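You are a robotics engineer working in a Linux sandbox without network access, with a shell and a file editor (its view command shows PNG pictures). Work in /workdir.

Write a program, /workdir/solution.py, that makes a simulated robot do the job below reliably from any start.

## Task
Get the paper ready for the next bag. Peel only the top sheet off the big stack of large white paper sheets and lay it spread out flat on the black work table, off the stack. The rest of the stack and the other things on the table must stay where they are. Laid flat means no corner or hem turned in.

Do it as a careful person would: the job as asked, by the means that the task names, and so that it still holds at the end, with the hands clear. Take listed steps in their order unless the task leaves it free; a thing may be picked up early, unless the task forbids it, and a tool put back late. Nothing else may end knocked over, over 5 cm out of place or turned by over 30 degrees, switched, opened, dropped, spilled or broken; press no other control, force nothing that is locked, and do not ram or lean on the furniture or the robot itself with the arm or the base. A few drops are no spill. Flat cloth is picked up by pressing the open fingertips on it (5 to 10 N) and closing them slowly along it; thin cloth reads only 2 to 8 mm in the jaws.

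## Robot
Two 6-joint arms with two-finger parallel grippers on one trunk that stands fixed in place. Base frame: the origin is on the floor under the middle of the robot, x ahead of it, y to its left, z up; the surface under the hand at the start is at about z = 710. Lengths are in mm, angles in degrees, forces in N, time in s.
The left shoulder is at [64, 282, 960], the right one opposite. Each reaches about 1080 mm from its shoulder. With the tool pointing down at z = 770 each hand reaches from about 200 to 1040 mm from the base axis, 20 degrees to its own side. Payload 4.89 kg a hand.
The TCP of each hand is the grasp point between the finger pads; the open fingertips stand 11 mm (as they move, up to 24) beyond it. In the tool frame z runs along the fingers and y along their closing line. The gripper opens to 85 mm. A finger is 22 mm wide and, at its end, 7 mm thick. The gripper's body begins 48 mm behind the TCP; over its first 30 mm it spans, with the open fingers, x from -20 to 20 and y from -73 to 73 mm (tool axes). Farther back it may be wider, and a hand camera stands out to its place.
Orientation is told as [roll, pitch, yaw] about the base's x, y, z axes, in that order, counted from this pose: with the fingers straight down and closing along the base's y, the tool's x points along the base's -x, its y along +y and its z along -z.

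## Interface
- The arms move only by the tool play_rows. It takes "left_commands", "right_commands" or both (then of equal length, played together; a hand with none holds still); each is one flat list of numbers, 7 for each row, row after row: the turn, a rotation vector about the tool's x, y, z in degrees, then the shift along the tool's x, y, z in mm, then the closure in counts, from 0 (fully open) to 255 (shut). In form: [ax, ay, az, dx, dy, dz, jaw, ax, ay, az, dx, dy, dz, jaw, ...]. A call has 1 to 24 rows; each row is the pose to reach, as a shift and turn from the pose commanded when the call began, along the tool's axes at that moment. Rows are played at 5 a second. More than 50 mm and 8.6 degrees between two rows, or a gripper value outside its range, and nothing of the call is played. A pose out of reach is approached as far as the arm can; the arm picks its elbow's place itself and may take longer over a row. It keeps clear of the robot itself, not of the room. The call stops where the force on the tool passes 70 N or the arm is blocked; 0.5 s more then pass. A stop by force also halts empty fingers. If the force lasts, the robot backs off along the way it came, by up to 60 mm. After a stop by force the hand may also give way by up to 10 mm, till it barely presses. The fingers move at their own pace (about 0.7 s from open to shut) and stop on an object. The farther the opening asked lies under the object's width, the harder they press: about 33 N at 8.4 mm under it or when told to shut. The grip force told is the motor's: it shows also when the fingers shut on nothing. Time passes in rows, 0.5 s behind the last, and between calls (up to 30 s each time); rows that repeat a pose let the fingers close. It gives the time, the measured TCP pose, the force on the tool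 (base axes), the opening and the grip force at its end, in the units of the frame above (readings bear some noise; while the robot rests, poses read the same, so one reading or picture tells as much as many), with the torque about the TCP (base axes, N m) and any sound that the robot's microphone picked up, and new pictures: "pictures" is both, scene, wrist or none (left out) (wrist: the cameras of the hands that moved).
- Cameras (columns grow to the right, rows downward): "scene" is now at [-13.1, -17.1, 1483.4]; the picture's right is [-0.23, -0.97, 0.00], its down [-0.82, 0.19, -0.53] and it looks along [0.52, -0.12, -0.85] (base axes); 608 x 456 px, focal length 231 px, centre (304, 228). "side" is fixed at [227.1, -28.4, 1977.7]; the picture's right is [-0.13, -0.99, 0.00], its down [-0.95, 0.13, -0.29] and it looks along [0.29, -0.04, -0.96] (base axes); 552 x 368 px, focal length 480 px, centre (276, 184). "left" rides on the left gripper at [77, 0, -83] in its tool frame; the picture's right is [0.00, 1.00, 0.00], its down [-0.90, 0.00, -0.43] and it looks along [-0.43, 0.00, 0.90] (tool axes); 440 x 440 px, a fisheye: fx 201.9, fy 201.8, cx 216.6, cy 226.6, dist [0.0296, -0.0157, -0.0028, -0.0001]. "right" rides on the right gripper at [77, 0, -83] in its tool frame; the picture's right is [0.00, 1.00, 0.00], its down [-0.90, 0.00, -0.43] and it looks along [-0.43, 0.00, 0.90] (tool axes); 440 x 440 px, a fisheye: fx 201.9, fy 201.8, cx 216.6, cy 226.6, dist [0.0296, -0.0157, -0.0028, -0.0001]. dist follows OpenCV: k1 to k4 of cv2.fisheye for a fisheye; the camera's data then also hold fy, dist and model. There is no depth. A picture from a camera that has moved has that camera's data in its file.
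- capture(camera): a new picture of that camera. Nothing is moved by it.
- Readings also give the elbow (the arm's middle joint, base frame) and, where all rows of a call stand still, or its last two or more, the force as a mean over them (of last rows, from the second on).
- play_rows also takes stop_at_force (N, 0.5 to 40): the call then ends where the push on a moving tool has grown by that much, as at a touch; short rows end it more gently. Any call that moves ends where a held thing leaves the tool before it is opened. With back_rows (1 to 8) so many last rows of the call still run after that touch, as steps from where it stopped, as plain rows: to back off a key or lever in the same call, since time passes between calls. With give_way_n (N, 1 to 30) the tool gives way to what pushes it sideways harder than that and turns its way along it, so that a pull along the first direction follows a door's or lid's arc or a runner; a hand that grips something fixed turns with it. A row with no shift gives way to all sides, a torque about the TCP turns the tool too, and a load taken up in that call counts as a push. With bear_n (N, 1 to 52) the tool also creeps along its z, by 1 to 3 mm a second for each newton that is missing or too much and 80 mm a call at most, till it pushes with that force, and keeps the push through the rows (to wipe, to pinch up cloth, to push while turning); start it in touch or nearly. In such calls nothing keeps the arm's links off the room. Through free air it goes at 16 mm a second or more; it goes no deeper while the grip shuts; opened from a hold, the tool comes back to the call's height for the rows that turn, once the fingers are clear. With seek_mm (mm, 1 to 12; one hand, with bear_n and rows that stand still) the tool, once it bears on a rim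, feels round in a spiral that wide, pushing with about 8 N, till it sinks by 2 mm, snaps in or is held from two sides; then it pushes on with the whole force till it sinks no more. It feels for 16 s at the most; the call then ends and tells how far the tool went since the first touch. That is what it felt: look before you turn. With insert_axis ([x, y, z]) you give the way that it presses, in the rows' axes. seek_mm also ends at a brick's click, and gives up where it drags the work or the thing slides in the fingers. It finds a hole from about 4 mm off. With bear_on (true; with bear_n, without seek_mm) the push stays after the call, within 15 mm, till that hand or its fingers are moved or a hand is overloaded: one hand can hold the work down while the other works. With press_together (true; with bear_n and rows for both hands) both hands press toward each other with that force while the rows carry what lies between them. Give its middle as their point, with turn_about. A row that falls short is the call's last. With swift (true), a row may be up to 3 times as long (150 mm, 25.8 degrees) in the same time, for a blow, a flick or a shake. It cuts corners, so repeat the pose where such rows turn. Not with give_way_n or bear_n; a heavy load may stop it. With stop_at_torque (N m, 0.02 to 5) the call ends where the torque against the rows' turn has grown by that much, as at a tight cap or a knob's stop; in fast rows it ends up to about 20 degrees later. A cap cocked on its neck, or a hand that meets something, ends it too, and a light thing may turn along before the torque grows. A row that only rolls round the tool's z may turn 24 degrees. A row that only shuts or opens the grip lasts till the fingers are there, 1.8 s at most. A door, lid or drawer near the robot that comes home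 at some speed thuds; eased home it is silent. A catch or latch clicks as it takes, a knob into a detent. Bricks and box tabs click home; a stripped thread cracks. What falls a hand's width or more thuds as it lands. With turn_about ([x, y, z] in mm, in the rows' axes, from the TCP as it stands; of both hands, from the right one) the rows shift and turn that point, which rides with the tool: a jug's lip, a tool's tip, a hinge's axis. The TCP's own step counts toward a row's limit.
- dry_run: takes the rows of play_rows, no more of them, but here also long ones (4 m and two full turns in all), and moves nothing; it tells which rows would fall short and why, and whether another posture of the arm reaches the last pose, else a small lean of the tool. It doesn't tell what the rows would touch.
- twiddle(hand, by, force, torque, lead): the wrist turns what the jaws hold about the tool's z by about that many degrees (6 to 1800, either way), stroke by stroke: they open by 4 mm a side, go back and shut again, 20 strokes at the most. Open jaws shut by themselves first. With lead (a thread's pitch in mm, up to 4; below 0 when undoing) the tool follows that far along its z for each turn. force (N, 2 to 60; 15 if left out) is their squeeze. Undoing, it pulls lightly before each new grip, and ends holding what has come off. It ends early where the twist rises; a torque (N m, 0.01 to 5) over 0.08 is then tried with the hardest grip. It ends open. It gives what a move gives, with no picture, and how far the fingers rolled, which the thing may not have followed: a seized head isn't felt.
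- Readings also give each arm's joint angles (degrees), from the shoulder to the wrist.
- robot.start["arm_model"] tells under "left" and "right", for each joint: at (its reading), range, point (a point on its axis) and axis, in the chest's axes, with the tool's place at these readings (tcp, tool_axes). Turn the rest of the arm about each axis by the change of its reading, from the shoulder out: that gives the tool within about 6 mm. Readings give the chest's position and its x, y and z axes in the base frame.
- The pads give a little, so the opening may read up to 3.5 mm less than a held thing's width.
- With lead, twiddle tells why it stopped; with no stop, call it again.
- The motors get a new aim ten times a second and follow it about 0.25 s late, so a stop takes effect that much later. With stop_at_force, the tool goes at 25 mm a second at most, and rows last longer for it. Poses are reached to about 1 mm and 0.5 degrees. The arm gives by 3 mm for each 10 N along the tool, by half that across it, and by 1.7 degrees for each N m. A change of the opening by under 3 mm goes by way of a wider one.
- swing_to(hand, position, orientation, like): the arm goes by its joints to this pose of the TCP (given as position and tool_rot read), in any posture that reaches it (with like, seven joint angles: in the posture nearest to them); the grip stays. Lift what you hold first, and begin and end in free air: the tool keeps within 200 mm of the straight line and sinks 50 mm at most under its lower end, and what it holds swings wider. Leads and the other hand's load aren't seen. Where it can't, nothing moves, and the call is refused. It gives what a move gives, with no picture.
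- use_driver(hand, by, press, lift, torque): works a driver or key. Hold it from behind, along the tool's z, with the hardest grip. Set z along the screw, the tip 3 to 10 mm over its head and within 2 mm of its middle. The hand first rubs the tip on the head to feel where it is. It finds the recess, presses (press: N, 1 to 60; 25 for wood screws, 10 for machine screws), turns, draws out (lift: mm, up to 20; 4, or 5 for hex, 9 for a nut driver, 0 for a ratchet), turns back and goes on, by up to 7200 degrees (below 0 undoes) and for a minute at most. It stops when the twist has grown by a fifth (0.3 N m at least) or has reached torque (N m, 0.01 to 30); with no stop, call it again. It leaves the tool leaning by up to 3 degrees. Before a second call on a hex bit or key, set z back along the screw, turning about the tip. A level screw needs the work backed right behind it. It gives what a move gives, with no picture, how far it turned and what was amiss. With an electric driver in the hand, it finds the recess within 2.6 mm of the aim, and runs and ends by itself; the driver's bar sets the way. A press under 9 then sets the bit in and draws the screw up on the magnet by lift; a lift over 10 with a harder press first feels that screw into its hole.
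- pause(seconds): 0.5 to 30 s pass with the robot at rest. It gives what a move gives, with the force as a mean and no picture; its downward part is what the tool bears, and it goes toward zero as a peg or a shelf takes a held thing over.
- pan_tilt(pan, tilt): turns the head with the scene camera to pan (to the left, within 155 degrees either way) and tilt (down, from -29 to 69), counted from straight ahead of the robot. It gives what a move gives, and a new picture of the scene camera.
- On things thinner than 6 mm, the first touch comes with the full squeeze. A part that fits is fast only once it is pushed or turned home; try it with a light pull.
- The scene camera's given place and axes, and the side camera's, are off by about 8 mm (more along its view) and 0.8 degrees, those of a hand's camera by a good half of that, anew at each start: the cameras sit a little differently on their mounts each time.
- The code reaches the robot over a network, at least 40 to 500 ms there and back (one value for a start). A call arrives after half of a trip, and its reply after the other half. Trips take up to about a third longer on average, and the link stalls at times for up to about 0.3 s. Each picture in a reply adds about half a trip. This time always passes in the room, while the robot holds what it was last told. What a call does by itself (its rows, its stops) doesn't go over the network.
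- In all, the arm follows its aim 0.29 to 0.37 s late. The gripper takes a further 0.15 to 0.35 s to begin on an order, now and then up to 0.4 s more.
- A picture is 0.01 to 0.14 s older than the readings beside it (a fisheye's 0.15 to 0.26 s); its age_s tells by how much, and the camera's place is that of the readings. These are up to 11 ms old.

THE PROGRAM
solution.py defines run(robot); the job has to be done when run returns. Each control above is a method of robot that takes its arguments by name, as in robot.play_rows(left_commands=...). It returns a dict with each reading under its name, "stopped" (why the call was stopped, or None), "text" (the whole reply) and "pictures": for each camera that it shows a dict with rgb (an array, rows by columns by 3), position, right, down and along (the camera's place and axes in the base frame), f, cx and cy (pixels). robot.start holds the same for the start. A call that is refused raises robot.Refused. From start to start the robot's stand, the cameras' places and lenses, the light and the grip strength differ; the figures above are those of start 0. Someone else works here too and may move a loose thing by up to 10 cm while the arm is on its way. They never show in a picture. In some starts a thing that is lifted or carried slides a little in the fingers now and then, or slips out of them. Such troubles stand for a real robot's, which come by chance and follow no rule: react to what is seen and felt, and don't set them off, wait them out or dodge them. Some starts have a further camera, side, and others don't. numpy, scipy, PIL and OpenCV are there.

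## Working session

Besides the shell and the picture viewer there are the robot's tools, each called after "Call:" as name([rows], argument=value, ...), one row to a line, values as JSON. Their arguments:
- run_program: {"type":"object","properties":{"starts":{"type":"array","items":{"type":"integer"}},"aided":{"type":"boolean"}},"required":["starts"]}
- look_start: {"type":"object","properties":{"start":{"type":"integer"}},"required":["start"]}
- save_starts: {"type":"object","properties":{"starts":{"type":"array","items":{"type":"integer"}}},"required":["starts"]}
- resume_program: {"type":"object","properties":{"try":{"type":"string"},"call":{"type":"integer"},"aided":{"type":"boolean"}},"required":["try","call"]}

Start 0 reads:
clock: 0.0
left_position: [652.2, 301.8, 942.3]
left_tool_rot: [0.0, 0.0, 0.0]
left_contact_force: [-0.1, 0.1, 0.4]
left_moment: [-0.02, 0.02, 0.01]
left_grip_width: 85.4
left_grasp_force: 0.1
left_joint angles: [-1.5, 19.1, 0.0, 97.8, 116.9, 90.0, -1.5]
left_elbow: [199.0, 415.8, 1363.2]
right_position: [620.0, -287.5, 962.3]
right_tool_rot: [0.0, 0.0, 0.0]
right_contact_force: [0.6, 0.0, 0.1]
right_moment: [-0.02, 0.01, 0.0]
right_grip_width: 85.3
right_grasp_force: 0.1
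right_joint angles: [-0.1, 14.4, 0.0, 101.0, 115.3, 90.0, -0.1]
right_elbow: [164.6, -411.5, 1372.8]
chest position: [-0.2, 0.2, 960.0]
chest axes: [[1.0, -0.0002, 0.0], [0.0002, 1.0, 0.0], [0.0, 0.0, 1.0]]
head pan, tilt: [-13.2, 57.7]
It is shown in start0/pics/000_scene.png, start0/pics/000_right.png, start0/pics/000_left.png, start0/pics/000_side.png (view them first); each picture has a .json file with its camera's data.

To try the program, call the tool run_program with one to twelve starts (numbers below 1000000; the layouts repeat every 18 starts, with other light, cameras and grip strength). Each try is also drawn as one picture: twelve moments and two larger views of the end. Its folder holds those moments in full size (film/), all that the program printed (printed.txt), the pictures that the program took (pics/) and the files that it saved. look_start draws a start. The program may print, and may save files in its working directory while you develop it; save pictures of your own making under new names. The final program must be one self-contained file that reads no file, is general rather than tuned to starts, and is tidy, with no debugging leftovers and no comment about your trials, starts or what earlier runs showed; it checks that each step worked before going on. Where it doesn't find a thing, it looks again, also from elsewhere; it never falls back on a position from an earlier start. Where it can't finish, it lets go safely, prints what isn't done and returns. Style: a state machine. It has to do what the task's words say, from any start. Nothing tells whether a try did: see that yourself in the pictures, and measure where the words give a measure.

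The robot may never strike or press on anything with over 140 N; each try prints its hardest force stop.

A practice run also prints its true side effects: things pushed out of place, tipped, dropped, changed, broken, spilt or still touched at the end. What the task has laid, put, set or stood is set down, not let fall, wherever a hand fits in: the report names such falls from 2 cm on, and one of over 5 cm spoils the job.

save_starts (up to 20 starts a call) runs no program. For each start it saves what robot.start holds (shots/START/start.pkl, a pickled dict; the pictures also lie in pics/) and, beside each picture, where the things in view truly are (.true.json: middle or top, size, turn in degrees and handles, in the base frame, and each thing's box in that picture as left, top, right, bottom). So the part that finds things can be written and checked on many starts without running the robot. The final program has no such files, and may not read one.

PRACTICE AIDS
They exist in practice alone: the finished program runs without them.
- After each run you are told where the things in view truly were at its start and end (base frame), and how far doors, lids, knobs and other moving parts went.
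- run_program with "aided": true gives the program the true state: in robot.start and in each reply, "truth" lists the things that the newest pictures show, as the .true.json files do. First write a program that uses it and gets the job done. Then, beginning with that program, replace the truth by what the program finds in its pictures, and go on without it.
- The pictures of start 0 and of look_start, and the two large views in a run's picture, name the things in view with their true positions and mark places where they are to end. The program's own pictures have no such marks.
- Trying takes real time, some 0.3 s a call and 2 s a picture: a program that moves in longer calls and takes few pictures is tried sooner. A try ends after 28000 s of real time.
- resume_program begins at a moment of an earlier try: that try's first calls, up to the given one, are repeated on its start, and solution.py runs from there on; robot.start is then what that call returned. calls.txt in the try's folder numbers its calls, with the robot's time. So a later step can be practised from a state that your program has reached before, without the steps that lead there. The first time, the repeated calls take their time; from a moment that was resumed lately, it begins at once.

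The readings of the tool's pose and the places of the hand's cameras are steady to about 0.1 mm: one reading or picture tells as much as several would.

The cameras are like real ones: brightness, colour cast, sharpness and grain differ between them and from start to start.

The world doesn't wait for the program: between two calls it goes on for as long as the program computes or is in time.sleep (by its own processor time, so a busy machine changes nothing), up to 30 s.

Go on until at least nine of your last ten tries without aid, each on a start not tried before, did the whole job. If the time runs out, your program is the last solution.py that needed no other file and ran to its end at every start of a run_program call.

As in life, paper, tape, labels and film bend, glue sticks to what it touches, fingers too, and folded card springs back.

```bash
cd /workdir; ls -laR . | head -60; cat start0/pics/*.json; nproc; free -g
```

```text
.:
total 16
drwxr-xr-x  4 agent agent 4096 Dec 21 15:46 .
drwxr-xr-x 22 root  root  4096 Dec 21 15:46 ..
drwxr-xr-x  2 agent agent 4096 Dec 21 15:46 pics
drwxr-xr-x  3 agent agent 4096 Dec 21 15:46 start0

./pics:
total 8
drwxr-xr-x 2 agent agent 4096 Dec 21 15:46 .
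drwxr-xr-x 4 agent agent 4096 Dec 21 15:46 ..

./start0:
total 12
drwxr-xr-x 3 agent agent 4096 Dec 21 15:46 .
drwxr-xr-x 4 agent agent 4096 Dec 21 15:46 ..
drwxr-xr-x 2 agent agent 4096 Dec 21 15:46 pics

./start0/pics:
total 1072
drwxr-xr-x 2 agent agent   4096 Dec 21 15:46 .
drwxr-xr-x 3 agent agent   4096 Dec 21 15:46 ..
-rw-r--r-- 1 agent agent    273 Jan  1  1970 000_left.json
-rw-r--r-- 1 agent agent 232578 Jan  1  1970 000_left.png
-rw-r--r-- 1 agent agent    274 Jan  1  1970 000_right.json
-rw-r--r-- 1 agent agent 233569 Jan  1  1970 000_right.png
-rw-r--r-- 1 agent agent    196 Jan  1  1970 000_scene.json
-rw-r--r-- 1 agent agent 345420 Jan  1  1970 000_scene.png
-rw-r--r-- 1 agent agent    197 Jan  1  1970 000_side.json
-rw-r--r-- 1 agent agent 251741 Jan  1  1970 000_side.png
{"position": [575.1, 301.1, 1025.6], "right": [0.0019, 1.0, -0.0006], "down": [0.9025, -0.0014, 0.4307], "along": [0.4307, -0.0014, -0.9025], "f": 201.9, "cx": 216.6, "cy": 226.6, "fy": 201.8, "dist": [0.0296, -0.0157, -0.0028, -0.0001], "model": "fisheye", "age_s": 0.248}{"position": [543.7, -286.0, 1046.3], "right": [0.0021, 1.0, -0.0004], "down": [0.9027, -0.0017, 0.4303], "along": [0.4303, -0.0013, -0.9027], "f": 201.9, "cx": 216.6, "cy": 226.6, "fy": 201.8, "dist": [0.0296, -0.0157, -0.0028, -0.0001], "model": "fisheye", "age_s": 0.245}{"position": [-13.1, -17.1, 1483.4], "right": [-0.2285, -0.9735, 0.0], "down": [-0.8229, 0.1932, -0.5343], "along": [0.5202, -0.1221, -0.8453], "f": 231.0, "cx": 304.0, "cy": 228.0, "age_s": 0.02}{"position": [227.1, -28.4, 1977.7], "right": [-0.1345, -0.9909, 0.0], "down": [-0.9472, 0.1286, -0.2938], "along": [0.2912, -0.0395, -0.9559], "f": 480.2, "cx": 276.0, "cy": 184.0, "age_s": 0.045}2
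               total        used        free      shared  buff/cache   available
Mem:               3           0           3           0           0           3
Swap:              0           0           0
```

View /workdir/start0/pics/000_scene.png

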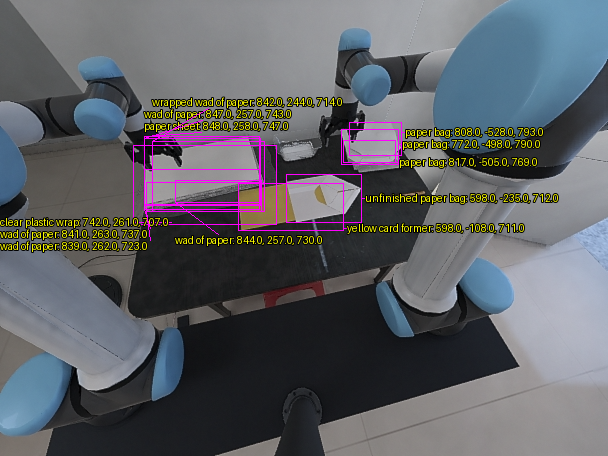

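View /workdir/start0/pics/000_side.png

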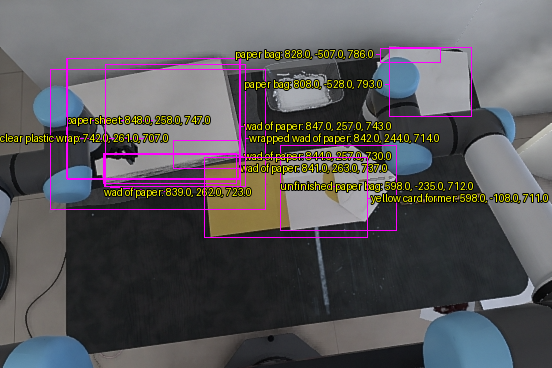

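View /workdir/start0/pics/000_left.png

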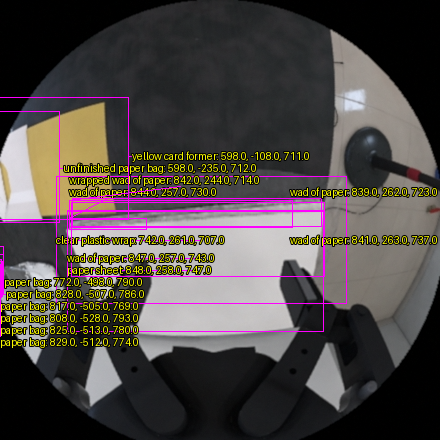

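View /workdir/start0/pics/000_right.png

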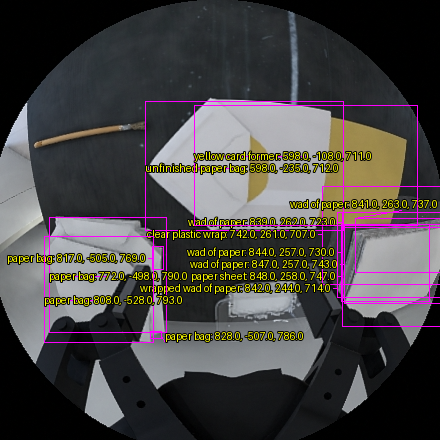

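Call:
save_starts(starts=[0,1,2,3,4,5,6,7,8,9,10,11,12,13,14,15,16,17])

```text
shots/0: start.pkl, pics/000_scene.true.json, pics/000_right.true.json, pics/000_left.true.json, pics/000_side.true.json
shots/1: start.pkl, pics/000_scene.true.json, pics/000_right.true.json, pics/000_left.true.json, pics/000_side.true.json
shots/2: start.pkl, pics/000_scene.true.json, pics/000_right.true.json, pics/000_left.true.json, pics/000_side.true.json
shots/3: start.pkl, pics/000_scene.true.json, pics/000_right.true.json, pics/000_left.true.json, pics/000_side.true.json
shots/4: start.pkl, pics/000_scene.true.json, pics/000_right.true.json, pics/000_left.true.json, pics/000_side.true.json
shots/5: start.pkl, pics/000_scene.true.json, pics/000_right.true.json, pics/000_left.true.json, pics/000_side.true.json
shots/6: start.pkl, pics/000_scene.true.json, pics/000_right.true.json, pics/000_left.true.json, pics/000_side.true.json
shots/7: start.pkl, pics/000_scene.true.json, pics/000_right.true.json, pics/000_left.true.json, pics/000_side.true.json
shots/8: start.pkl, pics/000_scene.true.json, pics/000_right.true.json, pics/000_left.true.json, pics/000_side.true.json
shots/9: start.pkl, pics/000_scene.true.json, pics/000_right.true.json, pics/000_left.true.json, pics/000_side.true.json
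shots/10: start.pkl, pics/000_scene.true.json, pics/000_right.true.json, pics/000_left.true.json, pics/000_side.true.json
shots/11: start.pkl, pics/000_scene.true.json, pics/000_right.true.json, pics/000_left.true.json, pics/000_side.true.json
shots/12: start.pkl, pics/000_scene.true.json, pics/000_right.true.json, pics/000_left.true.json, pics/000_side.true.json
shots/13: start.pkl, pics/000_scene.true.json, pics/000_right.true.json, pics/000_left.true.json, pics/000_side.true.json
shots/14: start.pkl, pics/000_scene.true.json, pics/000_right.true.json, pics/000_left.true.json, pics/000_side.true.json
shots/15: start.pkl, pics/000_scene.true.json, pics/000_right.true.json, pics/000_left.true.json, pics/000_side.true.json
shots/16: start.pkl, pics/000_scene.true.json, pics/000_right.true.json, pics/000_left.true.json, pics/000_side.true.json
shots/17: start.pkl, pics/000_scene.true.json, pics/000_right.true.json, pics/000_left.true.json, pics/000_side.true.json
```

```bash
cd /workdir; ls -R shots/0; python3 -c "
import json,pickle
for c in ['scene','side','left','right']:
    d=json.load(open(f'shots/0/pics/000_{c}.true.json'))
    print(c)
    for t in (d if isinstance(d,list) else d.items()): print('  ',t)
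s=pickle.load(open('shots/0/start.pkl','rb'))
for k,v in s.items():
    if k!='pictures': print(k,v)
print({k:list(v) for k,v in s['pictures'].items()})
"
```

```text
shots/0:
pics
start.pkl

shots/0/pics:
000_left.json
000_left.png
000_left.true.json
000_right.json
000_right.png
000_right.true.json
000_scene.json
000_scene.png
000_scene.true.json
000_side.json
000_side.png
000_side.true.json
scene
   ('time_s', 0.0)
   ('things', [{'name': 'paper sheet', 'centre': [848.0, 258.0, 747.0], 'corners': [[1017.0, 38.0, 747.0], [976.0, 504.0, 747.0], [679.0, 478.0, 747.0], [720.0, 12.0, 747.0]], 'top_z': 747.0, 'box': [144, 136, 259, 204]}, {'name': 'black work table', 'top': [609.0, -100.0, 710.0], 'size': [1160.0, 717.0], 'yaw': -90.0}, {'name': 'unfinished paper bag', 'centre': [598.0, -235.0, 712.0], 'corners': [[703.0, -300.0, 712.0], [703.0, -100.0, 711.0], [493.0, -100.0, 711.0], [503.0, -311.0, 711.0]], 'top_z': 718.0, 'box': [286, 174, 361, 222]}, {'name': 'clear plastic wrap', 'centre': [742.0, 261.0, 707.0], 'corners': [[988.0, -51.0, 712.0], [927.0, 572.0, 670.0], [624.0, 550.0, 693.0], [626.0, -64.0, 710.0]], 'top_z': 714.0, 'box': [133, 145, 276, 224]}, {'name': 'wad of paper', 'centre': [841.0, 263.0, 737.0], 'size': [468.0, 298.0, 6.0], 'yaw': -84.0, 'tilt': 0, 'foot_top_z': [734.0, 740.0], 'box': [144, 169, 259, 209]}, {'name': 'wad of paper', 'centre': [847.0, 257.0, 743.0], 'size': [468.0, 298.0, 6.0], 'yaw': -85.0, 'tilt': 0, 'foot_top_z': [740.0, 746.0], 'box': [144, 138, 260, 205]}, {'name': 'wad of paper', 'centre': [844.0, 257.0, 730.0], 'size': [468.0, 298.0, 7.0], 'yaw': -85.0, 'tilt': 0, 'foot_top_z': [727.0, 734.0], 'box': [175, 180, 261, 202]}, {'name': 'wad of paper', 'centre': [839.0, 262.0, 723.0], 'size': [468.0, 298.0, 8.0], 'yaw': -84.0, 'tilt':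 0, 'foot_top_z': [719.0, 727.0], 'box': [146, 182, 261, 211]}, {'name': 'wrapped wad of paper', 'centre': [842.0, 244.0, 714.0], 'size': [468.0, 298.0, 9.0], 'yaw': -85.0, 'tilt': 0, 'foot_top_z': [710.0, 719.0], 'box': [152, 141, 264, 211]}, {'name': 'paper bag', 'centre': [772.0, -498.0, 790.0], 'corners': [[916.0, -410.0, 789.0], [670.0, -422.0, 791.0], [692.0, -595.0, 790.0], [890.0, -619.0, 790.0]], 'top_z': 795.0, 'box': [341, 129, 398, 164]}, {'name': 'yellow card former', 'centre': [598.0, -108.0, 711.0], 'size': [201.0, 445.0, 1.0], 'yaw': 0.0, 'tilt': 0, 'foot_top_z': [710.0, 712.0], 'box': [238, 183, 343, 230]}, {'name': 'paper bag', 'centre': [828.0, -507.0, 786.0], 'size': [210.0, 242.0, 6.0], 'yaw': 83.0, 'tilt': 0, 'foot_top_z': [783.0, 789.0]}, {'name': 'paper bag', 'centre': [817.0, -505.0, 769.0], 'size': [210.0, 242.0, 6.0], 'yaw': 81.0, 'tilt': 0, 'foot_top_z': [766.0, 772.0], 'box': [343, 140, 395, 162]}, {'name': 'paper bag', 'centre': [808.0, -528.0, 793.0], 'corners': [[959.0, -453.0, 792.0], [713.0, -444.0, 798.0], [687.0, -567.0, 798.0], [916.0, -659.0, 788.0]], 'top_z': 801.0, 'box': [349, 122, 401, 155]}, {'name': 'paper bag', 'centre': [825.0, -513.0, 780.0], 'size': [210.0, 242.0, 6.0], 'yaw': 84.0, 'tilt': 0, 'foot_top_z': [777.0, 783.0]}, {'name': 'paper bag', 'centre': [829.0, -512.0, 774.0], 'size': [210.0, 242.0, 6.0], 'yaw': 83.0, 'tilt': 0, 'foot_top_z': [772.0, 777.0]}])
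side
   ('time_s', 0.0)
   ('things', [{'name': 'paper sheet', 'centre': [848.0, 258.0, 747.0], 'corners': [[1017.0, 38.0, 747.0], [976.0, 504.0, 747.0], [679.0, 478.0, 747.0], [720.0, 12.0, 747.0]], 'top_z': 747.0, 'box': [66, 58, 239, 178]}, {'name': 'black work table', 'top': [609.0, -100.0, 710.0], 'size': [1160.0, 717.0], 'yaw': -90.0}, {'name': 'unfinished paper bag', 'centre': [598.0, -235.0, 712.0], 'corners': [[703.0, -300.0, 712.0], [703.0, -100.0, 711.0], [493.0, -100.0, 711.0], [503.0, -311.0, 711.0]], 'top_z': 718.0, 'box': [280, 145, 396, 230]}, {'name': 'clear plastic wrap', 'centre': [742.0, 261.0, 707.0], 'corners': [[988.0, -51.0, 712.0], [927.0, 572.0, 670.0], [624.0, 550.0, 693.0], [626.0, -64.0, 710.0]], 'top_z': 714.0, 'box': [50, 69, 265, 209]}, {'name': 'wad of paper', 'centre': [841.0, 263.0, 737.0], 'size': [468.0, 298.0, 6.0], 'yaw': -84.0, 'tilt': 0, 'foot_top_z': [734.0, 740.0], 'box': [103, 153, 236, 183]}, {'name': 'wad of paper', 'centre': [847.0, 257.0, 743.0], 'size': [468.0, 298.0, 6.0], 'yaw': -85.0, 'tilt': 0, 'foot_top_z': [740.0, 746.0], 'box': [67, 58, 240, 179]}, {'name': 'wad of paper', 'centre': [844.0, 257.0, 730.0], 'size': [468.0, 298.0, 7.0], 'yaw': -85.0, 'tilt': 0, 'foot_top_z': [727.0, 734.0], 'box': [173, 140, 240, 168]}, {'name': 'wad of paper', 'centre': [839.0, 262.0, 723.0], 'size': [468.0, 298.0, 8.0], 'yaw': -84.0, 'tilt': 0, 'foot_top_z': [719.0, 727.0], 'box': [104, 154, 240, 186]}, {'name': 'wrapped wad of paper', 'centre': [842.0, 244.0, 714.0], 'size': [468.0, 298.0, 9.0], 'yaw': -85.0, 'tilt': 0, 'foot_top_z': [710.0, 719.0], 'box': [105, 64, 245, 186]}, {'name': 'paper bag', 'centre': [772.0, -498.0, 790.0], 'corners': [[916.0, -410.0, 789.0], [670.0, -422.0, 791.0], [692.0, -595.0, 790.0], [890.0, -619.0, 790.0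]], 'top_z': 795.0}, {'name': 'yellow card former', 'centre': [598.0, -108.0, 711.0], 'size': [201.0, 445.0, 1.0], 'yaw': 0.0, 'tilt': 0, 'foot_top_z': [710.0, 712.0], 'box': [204, 157, 367, 237]}, {'name': 'paper bag', 'centre': [828.0, -507.0, 786.0], 'size': [210.0, 242.0, 6.0], 'yaw': 83.0, 'tilt': 0, 'foot_top_z': [783.0, 789.0], 'box': [380, 48, 440, 62]}, {'name': 'paper bag', 'centre': [817.0, -505.0, 769.0], 'size': [210.0, 242.0, 6.0], 'yaw': 81.0, 'tilt': 0, 'foot_top_z': [766.0, 772.0]}, {'name': 'paper bag', 'centre': [808.0, -528.0, 793.0], 'corners': [[959.0, -453.0, 792.0], [713.0, -444.0, 798.0], [687.0, -567.0, 798.0], [916.0, -659.0, 788.0]], 'top_z': 801.0, 'box': [389, 47, 471, 116]}, {'name': 'paper bag', 'centre': [825.0, -513.0, 780.0], 'size': [210.0, 242.0, 6.0], 'yaw': 84.0, 'tilt': 0, 'foot_top_z': [777.0, 783.0]}, {'name': 'paper bag', 'centre': [829.0, -512.0, 774.0], 'size': [210.0, 242.0, 6.0], 'yaw': 83.0, 'tilt': 0, 'foot_top_z': [772.0, 777.0]}])
left
   ('time_s', 0.0)
   ('things', [{'name': 'paper sheet', 'centre': [848.0, 258.0, 747.0], 'corners': [[1017.0, 38.0, 747.0], [976.0, 504.0, 747.0], [679.0, 478.0, 747.0], [720.0, 12.0, 747.0]], 'top_z': 747.0, 'box': [67, 211, 323, 331]}, {'name': 'black work table', 'top': [609.0, -100.0, 710.0], 'size': [1160.0, 717.0], 'yaw': -90.0}, {'name': 'unfinished paper bag', 'centre': [598.0, -235.0, 712.0], 'corners': [[703.0, -300.0, 712.0], [703.0, -100.0, 711.0], [493.0, -100.0, 711.0], [503.0, -311.0, 711.0]], 'top_z': 718.0, 'box': [-14, 111, 59, 222]}, {'name': 'clear plastic wrap', 'centre': [742.0, 261.0, 707.0], 'corners': [[988.0, -51.0, 712.0], [927.0, 572.0, 670.0], [624.0, 550.0, 693.0], [626.0, -64.0, 710.0]], 'top_z': 714.0, 'box': [56, 176, 346, 303]}, {'name': 'wad of paper',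 'centre': [841.0, 263.0, 737.0], 'size': [468.0, 298.0, 6.0], 'yaw': -84.0, 'tilt': 0, 'foot_top_z': [734.0, 740.0], 'box': [71, 202, 324, 276]}, {'name': 'wad of paper', 'centre': [847.0, 257.0, 743.0], 'size': [468.0, 298.0, 6.0], 'yaw': -85.0, 'tilt': 0, 'foot_top_z': [740.0, 746.0], 'box': [67, 210, 323, 303]}, {'name': 'wad of paper', 'centre': [844.0, 257.0, 730.0], 'size': [468.0, 298.0, 7.0], 'yaw': -85.0, 'tilt': 0, 'foot_top_z': [727.0, 734.0], 'box': [69, 218, 146, 229]}, {'name': 'wad of paper', 'centre': [839.0, 262.0, 723.0], 'size': [468.0, 298.0, 8.0], 'yaw': -84.0, 'tilt': 0, 'foot_top_z': [719.0, 727.0], 'box': [72, 198, 321, 226]}, {'name': 'wrapped wad of paper', 'centre': [842.0, 244.0, 714.0], 'size': [468.0, 298.0, 9.0], 'yaw': -85.0, 'tilt': 0, 'foot_top_z': [710.0, 719.0], 'box': [69, 200, 292, 227]}, {'name': 'paper bag', 'centre': [772.0, -498.0, 790.0], 'corners': [[916.0, -410.0, 789.0], [670.0, -422.0, 791.0], [692.0, -595.0, 790.0], [890.0, -619.0, 790.0]], 'top_z': 795.0, 'box': [-12, 264, 0, 289]}, {'name': 'yellow card former', 'centre': [598.0, -108.0, 711.0], 'size': [201.0, 445.0, 1.0], 'yaw': 0.0, 'tilt': 0, 'foot_top_z': [710.0, 712.0], 'box': [-12, 97, 128, 219]}, {'name': 'paper bag', 'centre': [828.0, -507.0, 786.0], 'size': [210.0, 242.0, 6.0], 'yaw': 83.0, 'tilt': 0, 'foot_top_z': [783.0, 789.0], 'box': [-12, 261, 2, 296]}, {'name': 'paper bag', 'centre': [817.0, -505.0, 769.0], 'size': [210.0, 242.0, 6.0], 'yaw': 81.0, 'tilt': 0, 'foot_top_z': [766.0, 772.0], 'box': [-13, 246, 3, 287]}, {'name': 'paper bag', 'centre': [808.0, -528.0, 793.0], 'corners': [[959.0, -453.0, 792.0], [713.0, -444.0, 798.0], [687.0, -567.0, 798.0], [916.0, -659.0, 788.0]], 'top_z': 801.0, 'box': [-10, 275, 1, 297]}, {'name': 'paper bag', 'centre': [825.0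, -513.0, 780.0], 'size': [210.0, 242.0, 6.0], 'yaw': 84.0, 'tilt': 0, 'foot_top_z': [777.0, 783.0], 'box': [-12, 259, 1, 289]}, {'name': 'paper bag', 'centre': [829.0, -512.0, 774.0], 'size': [210.0, 242.0, 6.0], 'yaw': 83.0, 'tilt': 0, 'foot_top_z': [772.0, 777.0], 'box': [-13, 254, 3, 294]}])
right
   ('time_s', 0.0)
   ('things', [{'name': 'paper sheet', 'centre': [848.0, 258.0, 747.0], 'corners': [[1017.0, 38.0, 747.0], [976.0, 504.0, 747.0], [679.0, 478.0, 747.0], [720.0, 12.0, 747.0]], 'top_z': 747.0, 'box': [342, 227, 447, 326]}, {'name': 'black work table', 'top': [609.0, -100.0, 710.0], 'size': [1160.0, 717.0], 'yaw': -90.0}, {'name': 'unfinished paper bag', 'centre': [598.0, -235.0, 712.0], 'corners': [[703.0, -300.0, 712.0], [703.0, -100.0, 711.0], [493.0, -100.0, 711.0], [503.0, -311.0, 711.0]], 'top_z': 718.0, 'box': [145, 101, 343, 230]}, {'name': 'clear plastic wrap', 'centre': [742.0, 261.0, 707.0], 'corners': [[988.0, -51.0, 712.0], [927.0, 572.0, 670.0], [624.0, 550.0, 693.0], [626.0, -64.0, 710.0]], 'top_z': 714.0, 'box': [322, 186, 446, 284]}, {'name': 'wad of paper', 'centre': [841.0, 263.0, 737.0], 'size': [468.0, 298.0, 6.0], 'yaw': -84.0, 'tilt': 0, 'foot_top_z': [734.0, 740.0], 'box': [355, 218, 447, 272]}, {'name': 'wad of paper', 'centre': [847.0, 257.0, 743.0], 'size': [468.0, 298.0, 6.0], 'yaw': -85.0, 'tilt': 0, 'foot_top_z': [740.0, 746.0], 'box': [344, 224, 447, 303]}, {'name': 'wad of paper', 'centre': [844.0, 257.0, 730.0], 'size': [468.0, 298.0, 7.0], 'yaw': -85.0, 'tilt': 0, 'foot_top_z': [727.0, 734.0], 'box': [341, 224, 429, 301]}, {'name': 'wad of paper', 'centre': [839.0, 262.0, 723.0], 'size': [468.0, 298.0, 8.0], 'yaw': -84.0, 'tilt': 0, 'foot_top_z': [719.0, 727.0], 'box': [342, 212, 447, 297]}, {'name': 'wrapped wad of paper',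 'centre': [842.0, 244.0, 714.0], 'size': [468.0, 298.0, 9.0], 'yaw': -85.0, 'tilt': 0, 'foot_top_z': [710.0, 719.0], 'box': [337, 212, 447, 297]}, {'name': 'paper bag', 'centre': [772.0, -498.0, 790.0], 'corners': [[916.0, -410.0, 789.0], [670.0, -422.0, 791.0], [692.0, -595.0, 790.0], [890.0, -619.0, 790.0]], 'top_z': 795.0, 'box': [49, 217, 166, 332]}, {'name': 'yellow card former', 'centre': [598.0, -108.0, 711.0], 'size': [201.0, 445.0, 1.0], 'yaw': 0.0, 'tilt': 0, 'foot_top_z': [710.0, 712.0], 'box': [194, 105, 417, 225]}, {'name': 'paper bag', 'centre': [828.0, -507.0, 786.0], 'size': [210.0, 242.0, 6.0], 'yaw': 83.0, 'tilt': 0, 'foot_top_z': [783.0, 789.0], 'box': [150, 331, 161, 338]}, {'name': 'paper bag', 'centre': [817.0, -505.0, 769.0], 'size': [210.0, 242.0, 6.0], 'yaw': 81.0, 'tilt': 0, 'foot_top_z': [766.0, 772.0], 'box': [152, 246, 163, 269]}, {'name': 'paper bag', 'centre': [808.0, -528.0, 793.0], 'corners': [[959.0, -453.0, 792.0], [713.0, -444.0, 798.0], [687.0, -567.0, 798.0], [916.0, -659.0, 788.0]], 'top_z': 801.0, 'box': [44, 236, 153, 342]}, {'name': 'paper bag', 'centre': [825.0, -513.0, 780.0], 'size': [210.0, 242.0, 6.0], 'yaw': 84.0, 'tilt': 0, 'foot_top_z': [777.0, 783.0]}, {'name': 'paper bag', 'centre': [829.0, -512.0, 774.0], 'size': [210.0, 242.0, 6.0], 'yaw': 83.0, 'tilt': 0, 'foot_top_z': [772.0, 777.0]}])
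stopped None
text clock: 0.0
left_position: [652.2, 301.8, 942.3]
left_tool_rot: [0.0, 0.0, 0.0]
left_contact_force: [-0.1, 0.1, 0.4]
left_moment: [-0.02, 0.02, 0.01]
left_grip_width: 85.4
left_grasp_force: 0.1
left_joint angles: [-1.5, 19.1, 0.0, 97.8, 116.9, 90.0, -1.5]
left_elbow: [199.0, 415.8, 1363.2]
right_position: [620.0, -287.5, 962.3]
right_tool_rot: [0.0, 0.0, 0.0]
right_contact_force: [0.6, 0.0, 0.1]
right_moment: [-0.02, 0.01, 0.0]
right_grip_width: 85.3
right_grasp_force: 0.1
right_joint angles: [-0.1, 14.4, 0.0, 101.0, 115.3, 90.0, -0.1]
right_elbow: [164.6, -411.5, 1372.8]
chest position: [-0.2, 0.2, 960.0]
chest axes: [[1.0, -0.0002, 0.0], [0.0002, 1.0, 0.0], [0.0, 0.0, 1.0]]
head pan, tilt: [-13.2, 57.7]
clock 0.0
left_position [652.2, 301.8, 942.3]
left_tool_rot [0.0, 0.0, 0.0]
left_contact_force [-0.1, 0.1, 0.4]
left_moment [-0.02, 0.02, 0.01]
left_grip_width 85.4
left_grasp_force 0.1
left_joint angles [-1.5, 19.1, 0.0, 97.8, 116.9, 90.0, -1.5]
left_elbow [199.0, 415.8, 1363.2]
right_position [620.0, -287.5, 962.3]
right_tool_rot [0.0, 0.0, 0.0]
right_contact_force [0.6, 0.0, 0.1]
right_moment [-0.02, 0.01, 0.0]
right_grip_width 85.3
right_grasp_force 0.1
right_joint angles [-0.1, 14.4, 0.0, 101.0, 115.3, 90.0, -0.1]
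right_elbow [164.6, -411.5, 1372.8]
chest position [-0.2, 0.2, 960.0]
chest axes [[1.0, -0.0002, 0.0], [0.0002, 1.0, 0.0], [0.0, 0.0, 1.0]]
head pan, tilt [-13.2, 57.7]
arm_model {'left': {'at': [-1.55, 19.09, 0.0, 97.82, 116.93, 89.98, -1.55], 'range': [[-170.0, 170.0], [-95.0, 112.0], [0.0, 0.0], [2.0, 164.0], [-66.0, 273.0], [-170.0, 170.0], [-175.0, 175.0]], 'point': [[60.0, 420.0, 0.0], [63.7, 282.0, 0.0], [63.7, 282.0, 0.0], [199.2, 416.8, 401.6], [548.6, 426.2, 224.2], [552.0, 299.2, 224.2], [652.0, 301.9, 124.2]], 'axis': [[0.0, 0.0, -1.0], [-0.027, 0.9996, 0.0], [0.0, 0.0, 0.0], [-0.027, 0.9996, 0.0], [0.027, -0.9996, 0.0], [0.9996, 0.027, 0.0002], [-0.0003, 0.0003, 1.0]], 'slides': [False, False, False, False, False, False, False], 'tcp': [652.0, 301.9, -17.9], 'tool_axes': [[-1.0, 0.0, -0.0003], [0.0, 1.0, -0.0003], [0.0003, -0.0003, -1.0]]}, 'right': {'at': [-0.14, 14.35, 0.0, 100.96, 115.31, 90.01, -0.12], 'range': [[-170.0, 170.0], [-95.0, 112.0], [0.0, 0.0], [2.0, 164.0], [-66.0, 273.0], [-170.0, 170.0], [-175.0, 175.0]], 'point': [[60.0, -420.0, 0.0], [60.3, -282.0, 0.0], [60.3, -282.0, 0.0], [165.4, -413.3, 411.7], [519.7, -414.1, 244.1], [520.0, -287.1, 244.1], [620.0, -287.3, 144.1]], 'axis': [[0.0, 0.0, 1.0], [0.0024, 1.0, 0.0], [0.0, 0.0, 0.0], [0.0024, 1.0, 0.0], [-0.0024, -1.0, 0.0], [-1.0, 0.0024, 0.0], [0.0, -0.0001, -1.0]], 'slides': [False, False, False, False, False, False, False], 'tcp': [620.0, -287.4, 2.1], 'tool_axes': [[-1.0, 0.0002, 0.0], [0.0002, 1.0, -0.0001], [0.0, -0.0001, -1.0]]}}
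{'scene': ['position', 'right', 'down', 'along', 'f', 'cx', 'cy', 'age_s', 'rgb'], 'right': ['position', 'right', 'down', 'along', 'f', 'cx', 'cy', 'fy', 'dist', 'model', 'age_s', 'rgb'], 'left': ['position', 'right', 'down', 'along', 'f', 'cx', 'cy', 'fy', 'dist', 'model', 'age_s', 'rgb'], 'side': ['position', 'right', 'down', 'along', 'f', 'cx', 'cy', 'age_s', 'rgb']}
```

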